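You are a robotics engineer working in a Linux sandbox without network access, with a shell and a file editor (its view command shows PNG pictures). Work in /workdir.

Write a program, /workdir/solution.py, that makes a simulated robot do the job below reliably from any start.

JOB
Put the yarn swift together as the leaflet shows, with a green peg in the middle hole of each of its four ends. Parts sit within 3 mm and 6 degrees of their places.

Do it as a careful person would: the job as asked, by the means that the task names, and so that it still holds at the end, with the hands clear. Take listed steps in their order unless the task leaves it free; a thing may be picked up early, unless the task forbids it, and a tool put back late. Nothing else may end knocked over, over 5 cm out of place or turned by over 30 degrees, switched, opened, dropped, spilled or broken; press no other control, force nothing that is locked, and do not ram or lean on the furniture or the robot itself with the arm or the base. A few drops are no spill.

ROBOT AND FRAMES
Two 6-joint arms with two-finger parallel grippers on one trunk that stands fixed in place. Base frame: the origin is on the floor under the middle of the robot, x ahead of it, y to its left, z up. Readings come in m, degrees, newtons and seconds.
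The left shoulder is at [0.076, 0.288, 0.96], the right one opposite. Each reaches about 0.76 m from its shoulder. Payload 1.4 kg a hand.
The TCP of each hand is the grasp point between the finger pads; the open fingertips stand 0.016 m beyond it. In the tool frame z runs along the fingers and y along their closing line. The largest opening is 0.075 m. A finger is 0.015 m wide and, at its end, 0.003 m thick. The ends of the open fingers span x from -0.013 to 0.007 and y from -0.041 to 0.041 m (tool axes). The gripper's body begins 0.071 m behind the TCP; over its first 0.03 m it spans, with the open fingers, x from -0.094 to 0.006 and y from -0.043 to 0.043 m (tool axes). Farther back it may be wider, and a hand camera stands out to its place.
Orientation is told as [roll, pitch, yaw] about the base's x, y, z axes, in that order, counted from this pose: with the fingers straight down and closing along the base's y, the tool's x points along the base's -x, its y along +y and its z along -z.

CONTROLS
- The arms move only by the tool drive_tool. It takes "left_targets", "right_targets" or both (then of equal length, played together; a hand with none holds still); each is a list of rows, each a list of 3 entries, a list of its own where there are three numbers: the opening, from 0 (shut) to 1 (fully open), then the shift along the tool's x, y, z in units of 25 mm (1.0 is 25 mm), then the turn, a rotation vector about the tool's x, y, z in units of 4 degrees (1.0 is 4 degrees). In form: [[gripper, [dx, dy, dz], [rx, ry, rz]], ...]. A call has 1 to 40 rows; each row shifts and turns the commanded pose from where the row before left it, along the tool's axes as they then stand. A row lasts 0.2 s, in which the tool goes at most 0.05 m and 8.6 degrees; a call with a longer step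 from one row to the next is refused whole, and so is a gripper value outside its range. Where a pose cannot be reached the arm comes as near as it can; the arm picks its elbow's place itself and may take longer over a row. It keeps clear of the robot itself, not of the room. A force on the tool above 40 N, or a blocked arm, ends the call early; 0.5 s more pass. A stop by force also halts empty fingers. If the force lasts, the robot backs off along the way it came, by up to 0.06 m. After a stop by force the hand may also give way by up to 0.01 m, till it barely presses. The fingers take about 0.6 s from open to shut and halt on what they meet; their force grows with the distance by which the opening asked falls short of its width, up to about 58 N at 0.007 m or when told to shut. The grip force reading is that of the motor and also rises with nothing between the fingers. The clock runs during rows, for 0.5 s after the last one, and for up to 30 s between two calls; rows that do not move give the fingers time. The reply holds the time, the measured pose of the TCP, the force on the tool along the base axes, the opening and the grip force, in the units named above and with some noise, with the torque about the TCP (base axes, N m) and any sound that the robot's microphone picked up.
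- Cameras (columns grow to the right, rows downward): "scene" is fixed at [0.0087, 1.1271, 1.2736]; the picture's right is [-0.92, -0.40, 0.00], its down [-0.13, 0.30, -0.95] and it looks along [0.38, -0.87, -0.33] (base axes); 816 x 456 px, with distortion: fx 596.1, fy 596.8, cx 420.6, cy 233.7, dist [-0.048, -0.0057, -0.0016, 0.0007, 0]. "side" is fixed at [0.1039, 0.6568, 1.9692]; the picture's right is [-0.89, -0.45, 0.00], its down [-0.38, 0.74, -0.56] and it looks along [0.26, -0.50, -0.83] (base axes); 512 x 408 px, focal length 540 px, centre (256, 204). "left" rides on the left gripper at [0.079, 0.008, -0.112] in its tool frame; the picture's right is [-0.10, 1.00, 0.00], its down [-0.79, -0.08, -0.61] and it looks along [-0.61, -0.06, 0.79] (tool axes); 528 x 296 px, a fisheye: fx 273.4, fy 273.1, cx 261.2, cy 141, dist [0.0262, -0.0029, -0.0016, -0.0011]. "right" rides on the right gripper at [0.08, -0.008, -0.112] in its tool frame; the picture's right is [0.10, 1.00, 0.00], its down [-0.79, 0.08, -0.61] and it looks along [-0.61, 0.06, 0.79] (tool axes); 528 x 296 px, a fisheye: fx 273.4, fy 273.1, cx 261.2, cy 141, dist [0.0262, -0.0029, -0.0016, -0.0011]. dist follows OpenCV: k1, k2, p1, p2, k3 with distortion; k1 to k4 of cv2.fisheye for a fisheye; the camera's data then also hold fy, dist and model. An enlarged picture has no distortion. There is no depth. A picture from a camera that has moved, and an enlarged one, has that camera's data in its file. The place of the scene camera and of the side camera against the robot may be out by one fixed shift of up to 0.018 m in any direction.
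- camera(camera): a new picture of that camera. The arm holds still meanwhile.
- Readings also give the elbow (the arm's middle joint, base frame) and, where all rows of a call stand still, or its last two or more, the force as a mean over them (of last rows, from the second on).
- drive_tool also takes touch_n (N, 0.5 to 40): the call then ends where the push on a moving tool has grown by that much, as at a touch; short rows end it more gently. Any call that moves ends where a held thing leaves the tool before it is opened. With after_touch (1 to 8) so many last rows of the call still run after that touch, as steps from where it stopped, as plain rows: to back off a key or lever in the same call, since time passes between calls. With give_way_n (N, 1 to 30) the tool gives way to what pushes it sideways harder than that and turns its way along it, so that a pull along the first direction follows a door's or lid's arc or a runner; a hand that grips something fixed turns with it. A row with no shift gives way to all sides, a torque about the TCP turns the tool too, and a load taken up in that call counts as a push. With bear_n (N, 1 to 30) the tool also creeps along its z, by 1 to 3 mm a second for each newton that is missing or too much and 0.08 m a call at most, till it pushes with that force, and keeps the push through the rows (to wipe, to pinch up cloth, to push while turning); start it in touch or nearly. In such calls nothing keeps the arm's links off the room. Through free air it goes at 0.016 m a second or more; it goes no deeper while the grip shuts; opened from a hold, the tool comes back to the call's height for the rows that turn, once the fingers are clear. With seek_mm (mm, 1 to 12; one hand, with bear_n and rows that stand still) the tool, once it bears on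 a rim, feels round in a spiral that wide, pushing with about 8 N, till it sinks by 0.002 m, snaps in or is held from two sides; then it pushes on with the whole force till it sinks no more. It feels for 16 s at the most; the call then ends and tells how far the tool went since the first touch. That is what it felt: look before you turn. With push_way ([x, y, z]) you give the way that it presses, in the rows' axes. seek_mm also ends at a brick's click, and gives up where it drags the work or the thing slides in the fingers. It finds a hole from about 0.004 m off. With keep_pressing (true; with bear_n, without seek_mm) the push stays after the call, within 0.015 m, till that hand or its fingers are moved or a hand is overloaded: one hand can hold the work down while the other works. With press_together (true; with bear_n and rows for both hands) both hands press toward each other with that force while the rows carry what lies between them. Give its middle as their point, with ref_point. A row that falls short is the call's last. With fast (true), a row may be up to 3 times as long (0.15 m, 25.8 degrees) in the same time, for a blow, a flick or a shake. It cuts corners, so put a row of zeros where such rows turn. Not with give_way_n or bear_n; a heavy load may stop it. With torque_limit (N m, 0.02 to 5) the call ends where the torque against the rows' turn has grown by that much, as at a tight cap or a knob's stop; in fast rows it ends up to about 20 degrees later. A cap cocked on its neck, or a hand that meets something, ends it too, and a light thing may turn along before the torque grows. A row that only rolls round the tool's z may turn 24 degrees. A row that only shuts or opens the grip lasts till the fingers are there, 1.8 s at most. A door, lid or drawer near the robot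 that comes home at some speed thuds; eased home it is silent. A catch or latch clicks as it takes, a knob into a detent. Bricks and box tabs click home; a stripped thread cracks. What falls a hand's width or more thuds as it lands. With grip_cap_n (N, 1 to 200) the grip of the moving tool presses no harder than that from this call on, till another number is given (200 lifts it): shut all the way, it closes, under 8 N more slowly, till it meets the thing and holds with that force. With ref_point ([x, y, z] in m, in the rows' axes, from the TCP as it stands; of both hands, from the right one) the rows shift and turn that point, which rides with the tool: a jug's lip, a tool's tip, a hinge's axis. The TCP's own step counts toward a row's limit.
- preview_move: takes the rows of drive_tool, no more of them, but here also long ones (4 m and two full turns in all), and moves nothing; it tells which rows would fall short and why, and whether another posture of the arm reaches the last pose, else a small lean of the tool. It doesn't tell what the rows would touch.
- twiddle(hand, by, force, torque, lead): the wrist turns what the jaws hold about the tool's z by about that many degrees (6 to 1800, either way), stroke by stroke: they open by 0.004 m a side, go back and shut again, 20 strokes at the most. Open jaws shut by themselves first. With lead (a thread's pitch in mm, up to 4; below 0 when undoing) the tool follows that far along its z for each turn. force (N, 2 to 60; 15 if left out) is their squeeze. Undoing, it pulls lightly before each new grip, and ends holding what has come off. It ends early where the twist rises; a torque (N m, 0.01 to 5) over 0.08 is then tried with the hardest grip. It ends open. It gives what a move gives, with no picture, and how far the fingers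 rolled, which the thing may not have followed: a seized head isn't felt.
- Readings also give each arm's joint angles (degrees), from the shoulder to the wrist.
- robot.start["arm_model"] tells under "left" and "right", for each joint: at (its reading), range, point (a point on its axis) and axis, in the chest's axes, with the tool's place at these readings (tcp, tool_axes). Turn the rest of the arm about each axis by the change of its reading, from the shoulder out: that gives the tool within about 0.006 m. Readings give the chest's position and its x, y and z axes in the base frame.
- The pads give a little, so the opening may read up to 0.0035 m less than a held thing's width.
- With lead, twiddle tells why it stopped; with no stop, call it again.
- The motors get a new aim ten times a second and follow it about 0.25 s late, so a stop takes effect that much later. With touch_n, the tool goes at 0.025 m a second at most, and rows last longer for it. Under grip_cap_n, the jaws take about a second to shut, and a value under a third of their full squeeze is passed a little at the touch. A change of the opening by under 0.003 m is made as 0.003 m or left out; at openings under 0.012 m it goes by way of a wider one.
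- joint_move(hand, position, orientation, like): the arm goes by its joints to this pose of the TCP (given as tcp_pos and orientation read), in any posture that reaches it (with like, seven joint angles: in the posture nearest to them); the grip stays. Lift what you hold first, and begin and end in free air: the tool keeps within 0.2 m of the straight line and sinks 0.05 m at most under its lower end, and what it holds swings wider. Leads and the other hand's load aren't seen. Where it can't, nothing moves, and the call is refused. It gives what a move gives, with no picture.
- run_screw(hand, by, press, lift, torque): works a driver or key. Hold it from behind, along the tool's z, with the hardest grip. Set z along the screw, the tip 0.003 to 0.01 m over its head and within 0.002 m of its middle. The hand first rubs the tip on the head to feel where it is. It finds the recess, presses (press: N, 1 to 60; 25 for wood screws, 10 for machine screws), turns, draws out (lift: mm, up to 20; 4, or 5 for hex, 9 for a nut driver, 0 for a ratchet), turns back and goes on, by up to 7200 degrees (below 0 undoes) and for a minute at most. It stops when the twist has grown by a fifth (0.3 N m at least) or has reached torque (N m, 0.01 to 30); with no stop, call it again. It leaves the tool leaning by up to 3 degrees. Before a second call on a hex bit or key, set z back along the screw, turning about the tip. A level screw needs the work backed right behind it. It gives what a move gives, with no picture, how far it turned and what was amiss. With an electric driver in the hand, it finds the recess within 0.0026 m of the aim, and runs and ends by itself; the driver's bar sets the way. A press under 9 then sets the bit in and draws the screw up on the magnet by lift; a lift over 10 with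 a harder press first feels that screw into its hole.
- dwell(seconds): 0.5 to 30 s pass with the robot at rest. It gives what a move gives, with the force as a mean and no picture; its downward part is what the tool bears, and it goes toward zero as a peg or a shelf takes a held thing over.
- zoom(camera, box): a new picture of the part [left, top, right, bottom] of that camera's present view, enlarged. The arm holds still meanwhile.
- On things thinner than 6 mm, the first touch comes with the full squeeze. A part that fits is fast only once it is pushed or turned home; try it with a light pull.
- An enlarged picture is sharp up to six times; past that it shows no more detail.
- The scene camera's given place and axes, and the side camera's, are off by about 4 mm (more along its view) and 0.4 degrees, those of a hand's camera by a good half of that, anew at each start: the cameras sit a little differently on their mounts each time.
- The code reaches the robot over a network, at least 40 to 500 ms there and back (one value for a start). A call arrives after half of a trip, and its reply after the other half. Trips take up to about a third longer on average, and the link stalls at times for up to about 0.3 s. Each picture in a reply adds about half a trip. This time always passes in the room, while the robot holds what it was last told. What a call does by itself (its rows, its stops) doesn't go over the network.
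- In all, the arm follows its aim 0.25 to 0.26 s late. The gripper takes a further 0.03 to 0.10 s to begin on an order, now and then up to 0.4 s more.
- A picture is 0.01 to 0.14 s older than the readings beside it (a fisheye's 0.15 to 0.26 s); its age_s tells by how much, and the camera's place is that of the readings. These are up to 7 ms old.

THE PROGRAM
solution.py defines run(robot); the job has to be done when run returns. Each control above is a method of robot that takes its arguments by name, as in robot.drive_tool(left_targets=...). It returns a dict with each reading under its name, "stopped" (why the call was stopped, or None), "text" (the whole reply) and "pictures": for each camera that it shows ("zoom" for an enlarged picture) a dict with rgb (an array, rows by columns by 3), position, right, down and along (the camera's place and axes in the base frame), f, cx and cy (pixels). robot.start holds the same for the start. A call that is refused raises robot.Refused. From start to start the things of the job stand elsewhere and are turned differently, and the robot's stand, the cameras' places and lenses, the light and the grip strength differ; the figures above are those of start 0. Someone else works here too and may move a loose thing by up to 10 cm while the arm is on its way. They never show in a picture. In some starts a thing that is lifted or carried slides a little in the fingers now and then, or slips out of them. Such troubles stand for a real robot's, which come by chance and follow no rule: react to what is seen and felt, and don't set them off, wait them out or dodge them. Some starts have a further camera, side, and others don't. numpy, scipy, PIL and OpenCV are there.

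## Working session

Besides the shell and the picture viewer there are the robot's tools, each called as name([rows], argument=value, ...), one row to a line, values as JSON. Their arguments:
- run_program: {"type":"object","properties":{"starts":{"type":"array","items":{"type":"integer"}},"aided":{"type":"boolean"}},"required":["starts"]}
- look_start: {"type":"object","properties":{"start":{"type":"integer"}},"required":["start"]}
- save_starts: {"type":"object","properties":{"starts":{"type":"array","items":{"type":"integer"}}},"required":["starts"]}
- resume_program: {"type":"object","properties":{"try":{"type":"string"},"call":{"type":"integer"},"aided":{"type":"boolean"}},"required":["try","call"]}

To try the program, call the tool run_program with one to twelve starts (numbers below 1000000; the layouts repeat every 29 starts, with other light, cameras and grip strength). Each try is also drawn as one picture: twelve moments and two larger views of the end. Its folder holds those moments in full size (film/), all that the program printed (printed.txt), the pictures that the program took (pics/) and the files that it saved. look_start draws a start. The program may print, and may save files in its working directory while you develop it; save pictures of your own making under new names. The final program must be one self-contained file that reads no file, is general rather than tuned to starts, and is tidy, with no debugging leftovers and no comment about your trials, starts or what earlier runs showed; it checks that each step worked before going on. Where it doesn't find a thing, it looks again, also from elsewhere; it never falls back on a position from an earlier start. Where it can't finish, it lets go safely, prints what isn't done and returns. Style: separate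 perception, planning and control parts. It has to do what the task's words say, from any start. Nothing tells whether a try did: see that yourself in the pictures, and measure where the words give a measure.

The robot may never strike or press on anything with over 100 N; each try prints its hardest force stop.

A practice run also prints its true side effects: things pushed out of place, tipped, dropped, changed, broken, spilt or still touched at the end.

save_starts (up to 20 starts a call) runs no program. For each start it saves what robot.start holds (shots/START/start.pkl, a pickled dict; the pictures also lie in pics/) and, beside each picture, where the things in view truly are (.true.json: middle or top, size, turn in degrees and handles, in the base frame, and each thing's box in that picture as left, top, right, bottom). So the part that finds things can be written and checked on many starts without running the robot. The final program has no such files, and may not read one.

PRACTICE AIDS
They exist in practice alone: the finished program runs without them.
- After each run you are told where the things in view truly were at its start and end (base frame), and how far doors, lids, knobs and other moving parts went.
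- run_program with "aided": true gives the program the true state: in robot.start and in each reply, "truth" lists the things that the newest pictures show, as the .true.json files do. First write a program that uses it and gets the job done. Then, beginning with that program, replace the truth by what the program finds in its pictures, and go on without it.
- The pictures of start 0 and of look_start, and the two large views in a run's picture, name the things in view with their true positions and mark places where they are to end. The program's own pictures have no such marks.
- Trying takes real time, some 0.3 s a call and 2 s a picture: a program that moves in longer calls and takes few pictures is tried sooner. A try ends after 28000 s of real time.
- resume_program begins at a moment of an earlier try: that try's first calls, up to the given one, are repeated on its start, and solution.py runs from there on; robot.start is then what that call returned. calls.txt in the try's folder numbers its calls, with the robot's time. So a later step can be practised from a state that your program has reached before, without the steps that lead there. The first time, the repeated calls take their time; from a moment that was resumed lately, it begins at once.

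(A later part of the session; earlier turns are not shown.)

```bash
cd /workdir; sed -n 1,430p src/b_perception.py
```

```text
# ======================================================================================
# Perception
# ======================================================================================

GRIPPER_GREY = 0.25     # the fingers' brightness where the table's is 1
SURE_SUPPORT, FARTHEST_VIEW = 0.76, 0.85    # what it takes to believe in a thing at first sight
NEAR_VIEW = 0.55        # from within which a thing's place is told well
MAP_STEP = 0.002
MAP_X, MAP_Y = np.arange(0.15, 0.95, MAP_STEP), np.arange(-0.75, 0.75, MAP_STEP)


def ramp(values, zero, one):
    return np.clip((values - zero) / (one - zero), 0, 1)


def likeness(rgb, colour):
    """How much each white-balanced pixel looks like the colour class, from 0 to 1."""
    logs = np.log(np.maximum(rgb, 0) + 0.01)
    red, blue, light = logs[..., 0] - logs[..., 1], logs[..., 2] - logs[..., 1], rgb[..., 1]
    if colour == WOOD:
        return ramp(blue, -0.1, -0.25) * ramp(red, -0.1, 0.03) * ramp(red + 0.35 * blue, 0.2, 0.12) \
            * ramp(light, 0.2, 0.35)
    if colour == DARK:
        return ramp(red, 0.05, 0.18) * ramp(red + 0.35 * blue, 0.04, 0.11) * ramp(light, 0.8, 0.55)
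    if colour == GREEN:
        return ramp(red, -0.15, -0.35) * ramp(blue, -0.03, -0.15)
    if colour == SHADED:
        return np.maximum(likeness(rgb, GREEN), ramp(light, 0.34, 0.24))
    if colour == SLATE:
        return ramp(blue - red, -0.2, -0.05) * ramp(red, -0.35, -0.2) * ramp(light, 0.8, 0.6)
    grey = ramp(np.hypot(red, blue), 0.22, 0.12)
    return grey * ramp(light, 0.25, 0.5) if colour == WHITE else grey * ramp(light, 1.0, 0.5)


def likenesses(rgb, colours):
    """The likeness of each column of pixels to its own colour class."""
    like = np.zeros(rgb.shape[:2])
    for colour in set(colours):
        like[:, colours == colour] = likeness(rgb[:, colours == colour], colour)
    return like


def whiteness(rgb):
    """Like the white class, but only where it is well lit."""
    return likeness(rgb, WHITE) * ramp(rgb[..., 1], 0.55, 0.9)


def camera_pose(shot):
    axes = np.array([shot["right"], shot["down"], shot["along"]]).T
    left, _, right = np.linalg.svd(axes)
    return rigid(left @ right, shot["position"])


class Picture:
    """An enlarged, distortion-free picture of a hand camera, placed in the room."""

    def __init__(self, shot, mount, tool, doubt, opening, gains=None):
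        self.tool, self.pose, self.doubt = tool, tool @ mount, doubt
        self.focal, self.centre = shot["f"], np.array([shot["cx"], shot["cy"]]) - 0.5
        raw = cv2.GaussianBlur(shot["rgb"].astype(np.float32), (0, 0), 0.6)
        self.size = np.array(raw.shape[1::-1])
        gripper = np.zeros(raw.shape[:2], np.uint8)
        for hull in gripper_hulls(opening):
            outline = np.clip(self.project(carry(tool, hull))[0], -1e5, 1e5)
            cv2.fillConvexPoly(gripper, cv2.convexHull(outline.round().astype(np.int32)), 1)
        self.gains = self._white_balance(raw, gripper) if gains is None else gains
        self.rgb = raw * self.gains
        margin = 2 * int(0.012 * self.focal) + 1
        self.clear = 1.0 - cv2.dilate(gripper, np.ones((margin, margin), np.uint8)).astype(np.float32)

    @staticmethod
    def _white_balance(raw, gripper):
        """Gains that make the grey fingers neutral and the brightest wide grey surface 1."""
        fingers = raw[cv2.erode(gripper, np.ones((25, 25), np.uint8)) > 0]
        fingers = fingers[fingers[:, 1] <= np.percentile(fingers[:, 1], 70)]
        gains = GRIPPER_GREY / np.median(fingers, axis=0)
        seen = (raw * gains)[(gripper == 0) & (whiteness(raw * gains) > 0.5)]
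        if len(seen) > 0.1 * gripper.size:
            gains = gains / np.percentile(seen[:, 1], 70)
        return gains.astype(np.float32)

    @property
    def eye(self):
        return self.pose[:3, 3]

    def moved(self, motion):
        other = copy.copy(self)
        other.tool, other.pose = motion @ self.tool, motion @ self.pose
        return other

    def project(self, points):
        """Pixels and depths of points of the room."""
        local = (points - self.eye) @ self.pose[:3, :3]
        depth = local[..., 2]
        return local[..., :2] / np.maximum(depth, 0.005)[..., None] * self.focal + self.centre, depth

    def remoteness(self, point):
        """How far a point seems to shift over the table for each radian that the camera errs."""
        sight = self.eye - point
        return np.linalg.norm(sight) / max(unit(sight)[2], 0.4)

    def sample(self, image, pixels):
        pixels = pixels.astype(np.float32)
        return cv2.remap(image, pixels[..., 0], pixels[..., 1], cv2.INTER_LINEAR)

    def shows(self, points, border=2.0):
        pixels, depth = self.project(points)
        inside = (depth > 0.02) & np.all((pixels > border) & (pixels < self.size - 1 - border), axis=-1)
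        return inside & (self.sample(self.clear, pixels[None])[0] > 0.99)

    def from_above(self, image, height):
        """The image laid on the level plane at this height, and where the plane is in view."""
        x, y = np.meshgrid(MAP_X, MAP_Y, indexing="ij")
        pixels, depth = self.project(np.stack([x, y, np.full_like(x, height)], axis=-1))
        seen = (self.sample(self.clear, pixels) > 0.99) & (depth > 0.02)
        return self.sample(image.astype(np.float32), pixels), seen.astype(np.float32)


@dataclass
class Item:
    """A part at a pose; spread tells how far it may be from there."""
    shape: Shape
    pose: np.ndarray
    spread: np.ndarray = field(default_factory=lambda: spread(5, 3, 2, 4))
    held: bool = False
    pivot: np.ndarray = field(default_factory=lambda: np.zeros(3))  # the point that it would turn about
    support: float = 0.0    # the share of its outline that the picture bears out
    merit: float = 0.0      # edge points borne out around its middle, less those that are not
    seen: int = 0           # outline points in view
    remoteness: float = 0.0     # of the view that it was seen in
    leaning: np.ndarray = None  # the further step, in its own axes, that the picture alone asks for
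    doubt: np.ndarray = None    # the covariance of that step

    @property
    def place(self):
        return self.pose[:3, 3]

    @property
    def reach(self):
        """How far from the item's edges to look for those of the picture."""
        if self.held:
            return 1.6 * self.spread[2]
        return np.clip(1.6 * self.spread[1], 0.004, 0.03 if self.shape is BOARD else 0.014 if self.shape.boxes else 0.01)

    @property
    def found(self):
        return self.seen >= 25 and self.support >= 0.55

    def moved(self, motion):
        return replace(self, pose=motion @ self.pose)


def nearest_gap(points, things):
    return min([item.shape.distance(carry(inverse(item.pose), points)).min() for item in things], default=1.0)


def visible_edges(picture, item, scene):
    """The item's edge samples that the picture should show, with a flag for outline edges."""
    eye = carry(inverse(item.pose), picture.eye)
    edges = item.shape.outline(eye)
    sight = unit(eye - edges["point"])
    one, other = (edges["face"] * sight).sum(axis=1), (edges["other_face"] * sight).sum(axis=1)
    painted = np.isin(edges["colour"], (GREEN, SHADED))
    top = painted & (edges["face"][:, 2] > 0.99)
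    # Seen at a flat angle, a peg's top mirrors what lies behind it, so the paint seems to end at the near rim.
    mirrors = top & (one > 0.08) & (one < np.where(edges["colour"] == SHADED, 0.28, 0.44))
    one[mirrors], edges["colour"][mirrors] = -1.0, GREEN
    outline = (one * other < 0) & ~edges["hole"]
    steep = (np.minimum(one, other) > 0.28) & (top | ~painted)
    keep = np.where(edges["hole"], one > 0.15, outline | steep)
    keep &= picture.shows(carry(item.pose, edges["point"]))
    edges, outline = edges[keep], outline[keep]
    lifted = edges["point"] + 0.0002 * (edges["face"] + edges["other_face"])
    lifted[edges["hole"]] += 0.002 * edges["face"][edges["hole"]]
    lifted[(edges["colour"] == GREEN) & (lifted[:, 2] < 0.006), 2] = 0.006     # a peg's shoulder never sinks into its seat
    keep = np.ones(len(edges), bool)
    for body in scene:
        local = inverse(body.pose)
        keep &= ~body.shape.hides(carry(local @ item.pose, lifted), carry(local, picture.eye))
    return edges[keep], outline[keep]


def edge_frames(picture, pose, edges):
    """Each edge sample's pixel, its direction there, and the outward direction across it."""
    points, rotation = carry(pose, edges["point"]), pose[:3, :3]
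    pixels = picture.project(points)[0]
    along = unit(picture.project(points + 1e-4 * edges["tangent"] @ rotation.T)[0] - pixels)
    outward = np.where(edges["hole"][:, None], edges["other_face"], edges["face"] + edges["other_face"])
    lean = picture.project(points + 1e-4 * outward @ rotation.T)[0] - pixels
    across = along[:, ::-1] * (1, -1)
    return pixels, along, across * np.where((across * lean).sum(axis=1) < 0, -1, 1)[:, None]


def slide(picture, items, scene, reach=0.024):
    """How well the items' outlines show at best, and the motion over the table that brings them there."""
    samples = []
    for item in items:
        edges, outline = visible_edges(picture, item, scene)
        edges = edges[(outline | edges["hole"]) & (edges["colour"] == item.shape.colour)]
        samples.append((edges, carry(item.pose, edges["point"]), edge_frames(picture, item.pose, edges)[2]))
    edges, points, across = (np.concatenate(part) for part in zip(*samples))
    if len(edges) < 10:
        return 0.0, np.eye(4)
    edges, points, across = (part[::1 + len(part) // 120] for part in (edges, points, across))
    steps = np.arange(-reach, reach + 0.001, 0.002)
    shifts = np.array(list(itertools.product(steps, steps, [0.0])))
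    best = (-1.0, None)
    for yaw in np.arange(-6, 6.1, 1.5) if items[0].shape.boxes else [0.0]:
        turned = swayed(items[0].place, np.radians([0, 0, 0, 0, 0, yaw]))
        pixels = picture.project(carry(turned, points) + shifts[:, None])[0]
        inner, outer = (picture.sample(picture.rgb, pixels + way * across) for way in (-2.5, 2.5))
        lighter = inner.mean(axis=2) - outer.mean(axis=2)
        contrast = np.linalg.norm(inner - outer, axis=2) / (0.15 + np.minimum(inner, outer).mean(axis=2))
        kind = np.where(edges["hole"], lighter > 0, 1.3 - likenesses(outer, edges["colour"]))
        score = np.sqrt(np.minimum(contrast, 0.4)) * kind * likenesses(inner, edges["colour"])
        score = (score * picture.sample(picture.clear, pixels)).mean(axis=1)
        score *= 1 - 0.15 * np.linalg.norm(shifts, axis=1) / reach - 0.01 * abs(yaw)
        if score.max() > best[0]:
            best = score.max(), shift(*shifts[score.argmax()]) @ turned
    return best


@dataclass
class Match:
    """Edge samples of a part, each with the picture's edge that was found for it."""
    edges: np.ndarray
    outline: np.ndarray     # whether the sample is on the part's outline
    targets: np.ndarray     # pixels
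    across: np.ndarray
    valid: np.ndarray
    likeness: np.ndarray    # of the pixels on the part's side
    contrast: np.ndarray


def match_edges(picture, pose, edges, outline, reach):
    """For each edge sample, the best fitting image edge within reach pixels across it."""
    pixels, along, across = edge_frames(picture, pose, edges)
    steps = np.arange(-reach - 2, reach + 2.01, 0.5)
    track = pixels[:, None] + steps[:, None] * across[:, None]
    colours = sum(picture.sample(picture.rgb, track + side * along[:, None]) for side in (-1, 0, 1)) / 3
    clear = picture.sample(picture.clear, track) > 0.99
    like = likenesses(colours.swapaxes(0, 1), edges["colour"]).T
    slope = np.linalg.norm(colours[:, 2:] - colours[:, :-2], axis=2)[:, 2:-2]
    light = colours.mean(axis=2)
    inner, outer = like[:, :-8], like[:, 8:]
    darker = light[:, :-8] - light[:, 8:]
    kind = np.where(outline[:, None], 1.15 - outer, 0.3)
    kind[(outline & (edges["colour"] == SHADED))[:, None] & (outer > 0.5)] = 0.0
    kind = np.where(edges["hole"][:, None], darker > 0, kind) * (inner + 0.05)
    here = slope[:, 1:-1]
    contrast = here / (0.15 + np.minimum(light[:, :-8], light[:, 8:]))
    peak = (here >= slope[:, :-2]) & (here >= slope[:, 2:]) & (contrast > 0.035) & clear[:, 4:-4]
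    score = peak * np.sqrt(contrast) * kind * np.exp(-(steps[4:-4] / reach)**2)
    best, rows = score.argmax(axis=1), np.arange(len(edges))
    before, at, after = (slope[rows, best + k] for k in range(3))
    offset = steps[best + 4] + 0.25 * (before - after) / np.minimum(before - 2 * at + after, -1e-9)
    valid = (score[rows, best] > 0) & (abs(offset) < reach + 1)
    targets = pixels + np.where(valid, offset, 0)[:, None] * across
    return Match(edges, outline, targets, across, valid, inner[rows, best], contrast[rows, best])


def edge_equations(picture, points, match):
    """Pixel misses, and how they change as each point moves through the room."""
    (pixels, depth), targets, across = picture.project(points), match.targets, match.across
    slant = (pixels - picture.centre) / picture.focal
    gradient = np.c_[across, -(across * slant).sum(axis=1)] * (picture.focal / depth)[:, None]
    return ((pixels - targets) * across).sum(axis=1), gradient @ picture.pose[:3, :3].T


def lever(pose, points, gradient):
    return np.c_[gradient @ pose[:3, :3], np.cross(points - pose[:3, 3], gradient) @ pose[:3, :3]]


def shared_errors(match, points):
    """Ways in which many edge samples err alike, one to a column, each at its usual size in pixels.

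    Blur and shadow shift whole edges, above all those on the table, and a peg's flats alter its girth.
    """
    edges = match.edges
    kinds = edges["kind"][:, None] == np.unique(edges["kind"])
    on_table = points[:, 2] < TABLE + 0.002
    girth = (edges["colour"] == GREEN) & (abs(edges["tangent"][:, 2]) > 0.9)
    return np.c_[kinds * np.where(on_table, 0.6, 0.25)[:, None], 0.25 * match.outline, girth]


def fit(picture, items, others=()):
    """Moves the camera and the items, each within its doubt, until their edges match.

    Others only hide things. Returns the corrected picture and the moved items.
    """
    prior = block_diag(np.linalg.inv(picture.doubt), *[np.diag(item.spread**-2) for item in items])
    state = np.zeros(len(prior))

    def placed():
        sway = swayed(picture.tool[:3, 3], state[:6])
        return picture.moved(sway), [
            replace(item, pose=(sway if item.held else np.eye(4)) @ item.pose @ swayed(item.pivot, own),
                    support=0.0, seen=0)
            for item, own in zip(items, state[6:].reshape(-1, 6))]

    widest = np.array([item.reach * picture.focal / np.linalg.norm(item.place - picture.eye)
                       for item in items]).clip(3, 40)
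    for radii in np.round(np.vstack([widest, np.geomspace(widest, 2, 6), np.full(len(items), 2)])):
        view, current = placed()
        matches, evidence = {}, {}
        for k, item in enumerate(current):
            edges, outline = visible_edges(view, item, current + list(others))
            if len(edges):
                matches[k] = match_edges(view, item.pose, edges, outline, radii[k])
        for _ in range(3):
            normal, pull = prior.copy(), -prior @ state
            for k, match in matches.items():
                points = carry(current[k].pose, match.edges["point"])
                miss, gradient = edge_equations(view, points, match)
                rows = np.c_[lever(shift(*view.tool[:3, 3]), points, gradient) * (0 if items[k].held else -1),
                             lever(current[k].pose @ shift(*items[k].pivot), points, gradient)]
                scale = max(0.5, radii[k] / 4)
                weight = match.valid / (1 + (miss / scale)**2)**1.5 / (4 * scale**2)
                shared = shared_errors(match, points)
                felt = shared.T * weight
                weighted = rows.T * weight - (felt @ rows).T @ np.linalg.solve(felt @ shared + np.eye(len(felt)), felt)
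                columns = np.r_[:6, 6 * k + 6:6 * k + 12]
                normal[np.ix_(columns, columns)] += weighted @ rows
                pull[columns] -= weighted @ miss
                evidence[k] = weighted[6:] @ rows[:, 6:], -weighted[6:] @ miss
            state = state + np.linalg.solve(normal, pull)
            view, current = placed()
    view.doubt = np.linalg.inv(normal)[:6, :6]
    for k, (information, pull) in evidence.items():
        current[k].doubt = np.linalg.inv(information + np.diag(spread(50, 50, 30, 30)**-2))
        current[k].leaning = current[k].doubt @ pull
        judge(view, current[k], matches[k])
    return view, current


def judge(picture, item, match):
    """Notes how well the picture bears the item out, by its weaker kind of edges."""
    edges = match.edges
    near = match.valid & (abs(edge_equations(picture, carry(item.pose, edges["point"]), match)[0]) < 1.2)
    coloured = match.likeness > 0.25
    good = near & (coloured | (match.contrast > 0.12) | (edges["colour"] == STEEL))
    telling = match.outline | edges["hole"]
    lengthwise = abs(edges["tangent"][:, np.subtract(*item.shape.bounds()).argmin()]) > 0.9999
    shares = [good[group].mean() for group in (telling & lengthwise, telling & ~lengthwise) if group.sum() >= 8]
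    item.support = (0.7 * min(shares, default=0.0) + 0.3 * max(shares, default=0.0)) \
        * ramp((good & coloured).sum() / max(good.sum(), 1), 0.05, 0.3)
    item.seen = int(telling.sum())
    item.remoteness = picture.remoteness(item.place)
    middle = abs(edges["point"][:, 0]) < 0.021
    item.merit = (good & middle).sum() - 2.0 * (telling & middle & ~good).sum()


def peaks(score, threshold, gap, count):
    """Map cells of the best scores, at least gap apart."""
    score, found = score.copy(), []
    while len(found) < count and score.max() > threshold:
        i, j = np.unravel_index(score.argmax(), score.shape)
        found.append((i, j))
        cv2.circle(score, (int(j), int(i)), int(gap / MAP_STEP), -1.0, -1)
    return found


def spot_slabs(picture, like, length, width, height, count=4):
    """Level poses at which a rectangle of this likeness and size may lie, best first."""
    like, seen = picture.from_above(like, height)
    evidence = cv2.resize((2 * like - 1) * seen, None, fx=0.5, fy=0.5, interpolation=cv2.INTER_AREA)
    rows, columns = evidence.shape
    side = int(np.hypot(rows, columns)) + 1
    inner = [int(size / MAP_STEP / 4) * 2 + 1 for size in (length, width)]
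    outer = [inner[0] + 10, inner[1] + 6]
    best, best_yaw = np.full(evidence.shape, -1, np.float32), np.zeros(evidence.shape)
    for yaw in range(-90, 90, 3):
        warp = cv2.getRotationMatrix2D((columns / 2, rows / 2), -yaw, 1)
        warp[:, 2] += (side / 2 - columns / 2, side / 2 - rows / 2)
        turned = cv2.warpAffine(evidence, warp, (side, side))
        core, whole = (cv2.boxFilter(turned, -1, tuple(size[::-1]), normalize=False) for size in (inner, outer))
        ring = np.prod(outer) - np.prod(inner)
        score = 0.6 * core / np.prod(inner) - 0.4 * (whole - core) / ring
        score = cv2.warpAffine(score, warp, (columns, rows), flags=cv2.INTER_LINEAR | cv2.WARP_INVERSE_MAP)
        best_yaw[score > best], best = yaw, np.maximum(score, best)
    best = cv2.resize(best, None, fx=2, fy=2, interpolation=cv2.INTER_CUBIC)
    return [level(MAP_X[i], MAP_Y[j], height, best_yaw[i // 2, j // 2])
            for i, j in peaks(best, 0.35, max(0.03, width), count)]


def spot_discs(picture, height, count=4):
    """Level poses at which a white ring with a dark hole may lie, best first."""
    light, seen = picture.from_above(np.log(picture.rgb[..., 1] + 0.05), height)
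    white = picture.from_above(whiteness(picture.rgb), height)[0]
    radius = np.hypot(*np.mgrid[-18:19, -18:19]) * MAP_STEP

    def mean(image, near, far):
        kernel = ((radius >= near) & (radius <= far)).astype(np.float32)
        return cv2.filter2D(image, -1, kernel / kernel.sum())

    face = mean(light, 0.009, 0.019)
    blotchy = np.sqrt(np.maximum(mean(light**2, 0.009, 0.019) - face**2, 0))
    score = np.minimum(face - mean(light, 0, 0.003), 0.5) + np.minimum(face - mean(light, 0.027, 0.034), 0.3)
    score = (score - 3 * blotchy) * (mean(white * seen, 0.009, 0.019) > 0.8) * seen
    return [level(MAP_X[i], MAP_Y[j], height) for i, j in peaks(score, 0.12, 0.03, count)]


def spot_pegs(picture, height, count=6):
    """Poses at which a peg may stand with its shoulder at this height, best first."""
    green = likeness(picture.rgb, GREEN)

    def layer(z):
        like, seen = picture.from_above(green, height + z)
        return cv2.blur((2 * like - 1) * seen, (5, 5))

    body = np.mean([layer(z) for z in np.linspace(0.005, PEG_LENGTH - 0.005, 6)], axis=0)
    ends = np.mean([layer(z) for z in (-0.022, -0.014, PEG_LENGTH + 0.014)], axis=0)
    return [level(MAP_X[i], MAP_Y[j], height) for i, j in peaks(0.7 * body - 0.3 * ends, 0.55, 0.04, count)]


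def spot(picture, shape):
    """Guesses at where things of this shape are in the picture."""
    if shape is BOARD:
        like = np.max([likeness(picture.rgb, colour) for colour in (SLATE, WOOD, DARK, GREEN)], axis=0)
        return [Item(shape, pose, spread(100, 1, 0.3, 15))
                for pose in spot_slabs(picture, like, *BOARD_SIZE[:2], TABLE + BOARD_SIZE[2], count=3)]
    if shape is DISC:
        return [Item(shape, raised(pose, -DISC_HEIGHT / 2), spread(100, 4, 4, 0.01))
                for pose in spot_discs(picture, TABLE + 0.016)]
    if shape is SEATED_PEG:
        return [Item(shape, pose, spread(100, 1, 1, 0.01))
                for height in (SOCKET_TOP, 2 * BAR_HEIGHT + DISC_HEIGHT) for pose in spot_pegs(picture, TABLE + height)]
    if shape is PEG:
        poses = spot_slabs(picture, likeness(picture.rgb, GREEN), PEG_LENGTH, 2 * PEG_RADIUS, TABLE + 0.011)
        return [Item(shape, pose @ turn("z", yaw) @ LYING @ shift(z=-PEG_LENGTH / 2), spread((5, 100), 100, (10, 4), 0.01))
```

```bash
cd /workdir; sed -n 431,811p src/b_perception.py
```

```text
                for pose in poses for yaw in (0, 180)]
    length = 2 * shape.bounds()[1][0]
    return [Item(shape, raised(pose, -0.005), spread(100, 8, (0.5, 2), 15))
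            for pose in spot_slabs(picture, likeness(picture.rgb, shape.colour), length, BAR_WIDTH, TABLE + 0.022)]


PEGS = ("first peg", "second peg", "third peg", "fourth peg")
BOARDS = ("one board", "other board")
FEET, ARMS = ("base", "cross foot"), ("lower arm", "upper arm")
STAND = (*FEET, "disc")
SHAPES = {**dict.fromkeys(BOARDS, BOARD), "base": BASE, "cross foot": FOOT, "lower arm": LOWER_ARM,
          "upper arm": UPPER_ARM_BAR, **dict.fromkeys(PEGS, SEATED_PEG), "disc": DISC}
TWINS = {BASE: FOOT, FOOT: BASE, LOWER_ARM: UPPER_ARM_BAR, UPPER_ARM_BAR: LOWER_ARM}


class Scene:
    """Where the things were last seen."""

    def __init__(self):
        self.things = {}
        self.lost = {}      # where things were last known to be before they went missing
        self.built = {}     # the parts of the swift so far, each with its place on the base
        self.swift = None   # the base's pose, as all the parts on its pin tell it
        self.spin = 0.0     # how far the arms have turned on the pin
        self.sockets = []   # those that pegs were taken from
        self.other_hand = []    # the hand that is not at work, while it is near the swift

    def besides(self, *names):
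        return [item for name, item in self.things.items() if name not in names] + self.sockets + self.other_hand

    def boards(self):
        return [self.things[name] for name in BOARDS if name in self.things]

    def obstacles(self, *names):
        """The things but these, and the room that the seated pegs would sweep if the arms turned."""
        pegs = [self.place_of(name) for name in PEGS if name in self.built]
        sweep = [Item(PEGS_SWEEP, level(*self.swift[:2, 3], pose[2, 3])) for pose in pegs[:1]]
        return self.besides(*names) + sweep

    def place_of(self, name):
        return self.swift @ turn("z", 0.0 if name in STAND else self.spin) @ self.built[name]

    def slopes(self):
        """For each arm on the pin, the way in which it rises and how steeply."""
        return {name: self.things[name].pose[:3, 0] * self.things[name].pose[2, 0] for name in ARMS if name in self.built}

    def expected(self, name):
        """The thing as remembered; set exactly level if it seems to rest as it should."""
        item = self.things[name]
        if item.held:
            return item
        if item.shape is PEG:
            return Item(PEG, item.pose, spread((2, 5), 5, (4, 2), 0.01))
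        x, y, z = item.place
        on_board = nearest_gap([(x, y, TABLE + 0.003)], self.boards()) < 0
        if item.shape is BOARD:
            rest, lean = TABLE + BOARD_SIZE[2], 0.4
        elif item.shape is DISC:
            rest, lean = TABLE + on_board * BOARD_SIZE[2] + DISC_HEIGHT / 2, 0.3
        elif item.shape.boxes:
            rest, lean = TABLE + on_board * RAIL_TOP + BAR_HEIGHT / 2, 0.1
        else:
            rest, lean = TABLE + SOCKET_TOP, 1.2
        yaw = 3 if item.shape.boxes else 0.01
        if name in self.built:
            rocks = name not in STAND and "upper arm" in self.built
            return Item(item.shape, self.place_of(name), spread(3, 0.4, max(lean, 1.0 * rocks), yaw))
        if lean_of(item.pose) < 2.5 and z < rest + 0.004 + 0.01 * item.remoteness:
            return Item(item.shape, level(x, y, rest, yaw_of(item.pose)), spread(5, 0.4, lean, yaw))
        return Item(item.shape, item.pose, spread(5, 3, (1, 2) if item.shape.boxes else 3, yaw))

    def update(self, items, unsure=()):
        """Remembers the items; hidden parts of the swift follow those that were seen."""
        self.things.update(items)
        on_pin = {name: items[name] for name in self.built if name in items and name not in (*PEGS, *unsure)}
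        if not on_pin:
            return

        def turned(names):
            turns = [wrap(yaw_of(on_pin[name].pose) - yaw_of(self.place_of(name)), 180)
                     for name in names if name in on_pin]
            return np.mean(turns) if turns else 0.0

        weights = [item.pose[:2, :2] @ np.linalg.inv(item.doubt)[:2, :2] @ item.pose[:2, :2].T
                   for item in on_pin.values()]
        centre = np.linalg.solve(sum(weights), sum(w @ item.place[:2] for w, item in zip(weights, on_pin.values())))
        self.swift = level(*centre, self.swift[2, 3], yaw_of(self.swift) + turned(FEET))
        self.spin += turned(ARMS)
        self.arrange(set(self.built) - set(items))

    def settle(self, name):
        self.things[name] = replace(self.things[name], pose=self.expected(name).pose)

    def reorient(self, name, spin):
        """Turns a part's frame about its axis, by an angle that leaves the part looking the same."""
        self.things[name] = replace(self.things[name], pose=self.things[name].pose @ turn("z", spin))
        if name in self.built:
            self.built[name] = self.built[name] @ turn("z", spin)

    def arrange(self, names):
        for name in names:
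            self.things[name] = replace(self.things[name], pose=self.place_of(name))


class Reckoning:
    """A Kalman filter over both arms' errors and the things' places (x, y and yaw).

    A thing seen from two postures shows how the arm errs, and that in turn corrects the places
    of all the things that this arm has seen.
    """
    ARM_DOUBT = np.array([0.5, 0.8, 0.8, 4, 2, 4, 2.5, 2.5, 2.5, 25, 25, 25, 1, 1, 2, 0.3, 0.2, 0.2])
    TIP_DOUBT = 0.004       # the readings are much truer in position than in orientation
    PLANAR = [0, 1, 5]
    UNKNOWN, RESTLESS = spread(100, 0, 0, 30)[PLANAR], spread(0.7, 0, 0, 0.3)[PLANAR]

    def __init__(self, arms, scene):
        self.arms, self.scene = arms, scene
        self.joints = {arm.side: np.zeros(6) for arm in arms}
        blocks = {arm.side: self._arm_doubt(arm) for arm in arms}
        blocks.update(dict.fromkeys(SHAPES, np.diag(self.UNKNOWN**2)))
        self.covariance = block_diag(*blocks.values())
        ends = np.cumsum([len(block) for block in blocks.values()])
        self.slots = {name: np.arange(end - len(blocks[name]), end) for name, end in zip(blocks, ends)}

    def _arm_doubt(self, arm):
        doubt = np.diag(self.ARM_DOUBT**2)
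        slope = arm.sensitivity(shift(*ARM_ROOT[arm.side] + (0.38, 0, -0.1)) @ pointing(10))[:3]
        gain = doubt @ slope.T @ np.linalg.inv(slope @ doubt @ slope.T + self.TIP_DOUBT**2 * np.eye(3))
        return doubt - gain @ slope @ doubt

    def _fade(self, slots, kept, sizes):
        self.covariance[slots] *= kept
        self.covariance[:, slots] *= kept
        self.covariance[slots, slots] += np.square(sizes)

    def forget(self, name):
        self._fade(self.slots[name], 0.0, self.UNKNOWN)

    def expect(self, arm, read):
        """The tool's likely true pose at a new reading, and the covariance of that."""
        joints, slots = joints_of(arm.side, read)[0], self.slots[arm.side]
        kept = 0.98 * np.exp(-np.linalg.norm(joints - self.joints[arm.side]) / 60)
        sway = self.ARM_DOUBT[arm.SWAY] * (1 + (arm.joint_errors(read)[2] / 12)**2)
        self._fade(slots[arm.SWAY], kept, sway * np.sqrt(1 - kept**2))
        arm.errors[arm.SWAY] *= kept
        self.joints[arm.side] = joints
        slope = arm.sensitivity(read)
        doubt = slope @ self.covariance[np.ix_(slots, slots)] @ slope.T
        return arm.true_pose(read), doubt + np.diag(spread(0.1, 0.1, 0.01, 0.01)**2)

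    def learn(self, arm, read, tool, items, guesses):
        """Takes in items as a picture with the tool at this pose shows them, and as they were expected."""
        guesses = dict(guesses)
        for name, item in sorted(items.items(), key=lambda pair: pair[1].remoteness):
            built = name in self.scene.built
            if item.held or item.shape is PEG or built and name in PEGS:
                continue
            mark = "base" if built else name
            self._fade(self.slots[mark], 1.0, self.RESTLESS)
            for moved in (False, True):
                if moved:
                    self.forget(mark)
                seen = item.moved(arm.true_pose(read) @ inverse(tool))
                change = self._update(*self._surprise(arm, read, mark, seen, guesses[name], built and name in ARMS))
                if change is not None:
                    self._apply(change, guesses)
                    break

    def _surprise(self, arm, read, mark, seen, guess, spins):
        """How the thing as seen differs from the guess: the difference, its slope and its noise."""
        axes = block_diag(seen.pose[:3, :3], seen.pose[:3, :3])
        loose = guess.spread.copy()
        loose[self.PLANAR] = 0.0005, 0.0005, 0.003 if seen.shape.boxes and not spins else 1.0
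        lever = np.eye(6)
        lever[:3, 3:] = np.cross(np.eye(3), seen.place - arm.true_pose(read)[:3, 3]).T
        slope = np.zeros((6, len(self.covariance)))
        slope[:, self.slots[arm.side]] = -lever @ arm.sensitivity(read)
        slope[self.PLANAR, self.slots[mark]] = 1.0
        return (sway_between(guess.pose, seen.pose) + axes @ seen.leaning, slope,
                axes @ (seen.doubt + np.diag(loose**2)) @ axes.T)

    def _update(self, surprise, slope, noise):
        """The change that explains the surprise, or None if that is beyond belief."""
        weight = np.linalg.inv(slope @ self.covariance @ slope.T + noise)
        if surprise @ weight @ surprise > 25:
            return None
        gain = self.covariance @ slope.T @ weight
        self.covariance -= gain @ slope @ self.covariance
        self.covariance = (self.covariance + self.covariance.T) / 2
        return gain @ surprise

    def _apply(self, change, guesses):
        def motion(mark, pivot):
            x, y, yaw = change[self.slots[mark]]
            return swayed(pivot, (x, y, 0, 0, 0, yaw))

        scene = self.scene
        for arm in self.arms:
            arm.errors += change[self.slots[arm.side]]
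        swift = motion("base", scene.swift[:3, 3]) if scene.built else None
        for things in (scene.things, guesses):
            for name, item in things.items():
                things[name] = item.moved(swift if name in scene.built else motion(name, item.place))
        if scene.built:
            scene.swift = swift @ scene.swift


class Sighting:
    """What one picture shows: the items found in it, and its camera as corrected by them."""

    def __init__(self, picture, scene):
        self.picture, self.scene, self.items = picture, scene, {}

    def _cover(self, names):
        things = {**self.scene.things, **self.items}
        return [item for name, item in things.items() if name not in names and item.shape is not BOARD] + self.scene.other_hand

    def _accept(self, picture, items):
        motion = picture.pose @ inverse(self.picture.pose)
        self.items = {**{name: item.moved(motion) for name, item in self.items.items()}, **items}
        self.picture = picture

    def in_view(self, item):
        return self.picture.shows(carry(item.pose, item.shape.edges["point"])).mean()

    def recognise(self, guesses, unsure=()):
        """Confirms the guesses; if they fit poorly, tries whether the camera is lower or higher than told."""
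        resting = [name for name, item in guesses.items() if not item.held and name not in unsure
                   and self.in_view(item) > (0.1 if name in self.scene.built else 0.5)]
        best, most = None, -np.inf
        for lift in (0.0, -0.006, 0.006):
            trial, motion = copy.copy(self), shift(z=lift)
            trial.picture = self.picture.moved(motion)
            trial.confirm({name: item.moved(motion) if item.held else item for name, item in guesses.items()}, unsure)
            found = [trial.items[name] for name in resting if name in trial.items]
            evidence = sum(item.seen * (item.support - 0.5) for item in found)
            if evidence > 1.15 * most + 10:
                best, most = trial, evidence
                if not resting or evidence > 0.38 * sum(item.seen for item in found):
                    break
        self.picture, self.items = best.picture, best.items

    def confirm(self, guesses, unsure=()):
        """Fits the guesses together and keeps those that the picture bears out."""
        guesses = {name: item for name, item in guesses.items() if self.in_view(item) > 0.1}
        swift = [name for name in self.scene.built if name in guesses]
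        loose = [[name] for name, item in guesses.items()
                 if name not in swift and not item.held and item.shape is not BOARD]
        guesses.update({name: self._better_hold(name, item) for name, item in guesses.items() if item.held})
        for group in [swift] * bool(swift) + loose:
            others = self._cover(guesses) + [item for name, item in guesses.items() if name not in group]
            guesses.update(zip(group, self._better_start([guesses[name] for name in group], others)))
        for name in set(unsure) & set(guesses):
            guess, others = guesses[name], self._cover(guesses) + [guesses[other] for other in guesses if other != name]
            wide = replace(guess, spread=guess.spread * (3, 3, 2, 2, 2, 2))
            starts = [wide.moved(shift(z=height)) for height in (0.0, 0.006, 0.012)]
            guesses[name] = self._best_of(guess, starts, others)
        while guesses:
            picture, items = fit(self.picture, list(guesses.values()), self._cover(guesses))
            found = {name: item for name, item in zip(guesses, items) if item.found}
            if len(found) == len(guesses):
                return self._accept(picture, found)
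            guesses = {name: guesses[name] for name in found}

    def _better_start(self, guesses, others):
        """The guesses as they are, or shifted over the table together if that fits better."""
        motion = slide(self.picture, guesses, guesses + others)[1]
        slid = [guess.moved(motion) for guess in guesses]
        distance, angle = apart(guesses[0].pose, slid[0].pose)
        if distance < 0.003 and angle < 1:
            return guesses

        def borne_out(start):
            items = fit(self.picture, start, others)[1]
            return sum(item.support * item.seen for item in items) / (10 + sum(item.seen for item in items))

        return max(guesses, slid, key=borne_out)

    def _better_hold(self, name, guess):
        """The guess at a held part, allowing for it to have pivoted, slid or been centred between the fingers."""
        tool, others = self.picture.tool, self._cover([name])
        loose = replace(guess, spread=guess.spread * (2, 2, 4, 2, 2, 2))
        starts = [loose.moved(shift(z=-sink) @ tool @ turn("y", pivot) @ inverse(tool))
                  for pivot in (0, 4, -4, 8, -8, 13, -13, 19, -19, 26, -26) for sink in (0.0, 0.006, 0.012)]
        starts[1:1] = [loose.moved(shift(*step * tool[:3, axis])) for step in (0.0025, -0.0025, 0.005, -0.005) for axis in (1, 0)]
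        return self._best_of(guess, starts, others)

    def _best_of(self, guess, starts, others):
        """The guess, at the pose of the first fit that is well borne out, or else of the best nearby."""
        def worth(item):
            distance, angle = apart(guess.pose, item.pose)
            return item.found * (item.support - 5 * distance - 0.003 * angle) * np.sqrt(item.seen)

        best = guess
        for count, start in enumerate([guess, *starts]):
            best = max(best, fit(self.picture, [start], others)[1][0], key=worth)
            if best.support > max(0.78, 0.94 - 0.02 * count):
                break
        return replace(guess, pose=best.pose)

    def find_swift(self):
        """Puts the scene's swift where the picture shows it, however it was shifted or its arms spun."""
        scene = self.scene
        stand, rotor = ([name for name in scene.built if (name in STAND) == low] for low in (True, False))

        def best_motion(names, centres, widest, reach):
            items, pivot = [scene.expected(name) for name in names], scene.swift[:3, 3]
            trials = []
            for centre, yaw in itertools.product(centres, np.arange(-widest, widest + 1, 12)):
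                jump = swayed(pivot, (*centre[:2] - pivot[:2], 0, 0, 0, np.radians(yaw)))
                moved = [item.moved(jump) for item in items]
                score, motion = slide(self.picture, moved, moved + self._cover(names), reach)
                trials.append((score * (1 - abs(yaw) / 900), motion @ jump))
            return max(trials, key=lambda trial: trial[0])[1]

        top = scene.things[(rotor or stand)[0]]
        likely = spot_slabs(self.picture, likeness(self.picture.rgb, top.shape.colour),
                            2 * top.shape.bounds()[1][0], BAR_WIDTH, top.place[2] + BAR_HEIGHT / 2)
        centres = [pose[:3, 3] for pose in [scene.swift, *likely]
                   if np.linalg.norm((pose - scene.swift)[:2, 3]) < 0.16
                   and all(np.linalg.norm(pose[:2, 3] - item.place[:2]) > 0.03 for item in self._cover(scene.built)
                           if not item.held)]
        scene.swift = best_motion(rotor or stand, centres, 180 if set(rotor) & set(PEGS) else 84, 0.012) @ scene.swift
        scene.arrange(scene.built)
        if rotor:
            scene.swift, scene.spin = scene.swift @ turn("z", scene.spin), 0.0
            yaw = yaw_of(best_motion(stand, [scene.swift[:3, 3]], 84, 0.002))
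            scene.swift, scene.spin = scene.swift @ turn("z", yaw), -yaw
            scene.arrange(scene.built)

    def is_twin(self, name, item):
        """Whether the middle of this bar looks more like that of its look-alike."""
        if item.shape not in TWINS:
            return False
        twin = Item(TWINS[item.shape], item.pose, spread(1, 1, 0.3, 0.3))
        own = replace(twin, shape=item.shape)
        merits = [fit(self.picture, [guess], self._cover([name]))[1][0].merit for guess in (own, twin)]
        return merits[1] >= merits[0]

    def in_line(self, first, second):
        """Whether one of two things hides the other's middle."""
        return any(front.shape.hides(carry(inverse(front.pose) @ back.pose, [np.mean(back.shape.bounds(), axis=0)]),
                                     carry(inverse(front.pose), self.picture.eye))[0]
                   for front, back in ((first, second), (second, first)))

    def _tilts(self):
        """The picture with its camera as told and, while that is in much doubt, tilted either way."""
        sizes, axes = np.linalg.eigh(self.picture.doubt[3:5, 3:5])
        step = np.r_[0, 0, 0, np.sqrt(sizes[-1]) * axes[:, -1], 0]
        counts = (0, 1, -1, 2, -2) if sizes[-1] > np.radians(2)**2 else (0,)
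        return [self.picture.moved(swayed(self.picture.tool[:3, 3], count * step)) for count in counts]

    def discover(self, name):
        """Searches the whole picture for a thing; returns whether it is there."""
        shape = SHAPES[name]
        best = (SURE_SUPPORT - 0.1 * (shape is DISC), None)     # the disc is as light as the table
        taken = [item for other, item in {**self.scene.things, **self.items}.items()
                 if other != name and item.shape.colour == shape.colour]
        gap = 0.15 if shape is BOARD else 0.025 if shape.boxes else 0.05
        for picture in self._tilts():
            for guess in spot(picture, shape) + (spot(picture, PEG) if name in self.scene.lost and name in PEGS else []):
                trial = copy.copy(self)
                trial._accept(picture, {})
                if picture.remoteness(guess.place) > FARTHEST_VIEW or trial.in_view(guess) < 0.4 \
                        or any(np.linalg.norm(guess.place[:2] - other.place[:2]) < gap for other in taken):
                    continue
                trial.confirm({name: guess})
                item = trial.items.get(name)
                if trial.picture is not picture and item.support > best[0] and trial._plainly_shows(name, taken):
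                    best = item.support, trial
            if best[0] > 0.92:
                break
        if best[1]:
            self.picture, self.items = best[1].picture, best[1].items
        return bool(best[1])

    def _plainly_shows(self, name, alike):
        """Whether enough of a thing is in view to tell it from its look-alikes."""
        item = self.items[name]
        return self.in_view(item) > (0.5 if item.shape is BOARD else 0.7) and self.picture.shows(item.place[None])[0] \
            and not any(self.in_line(item, other) for other in alike) and not self.is_twin(name, item)
```

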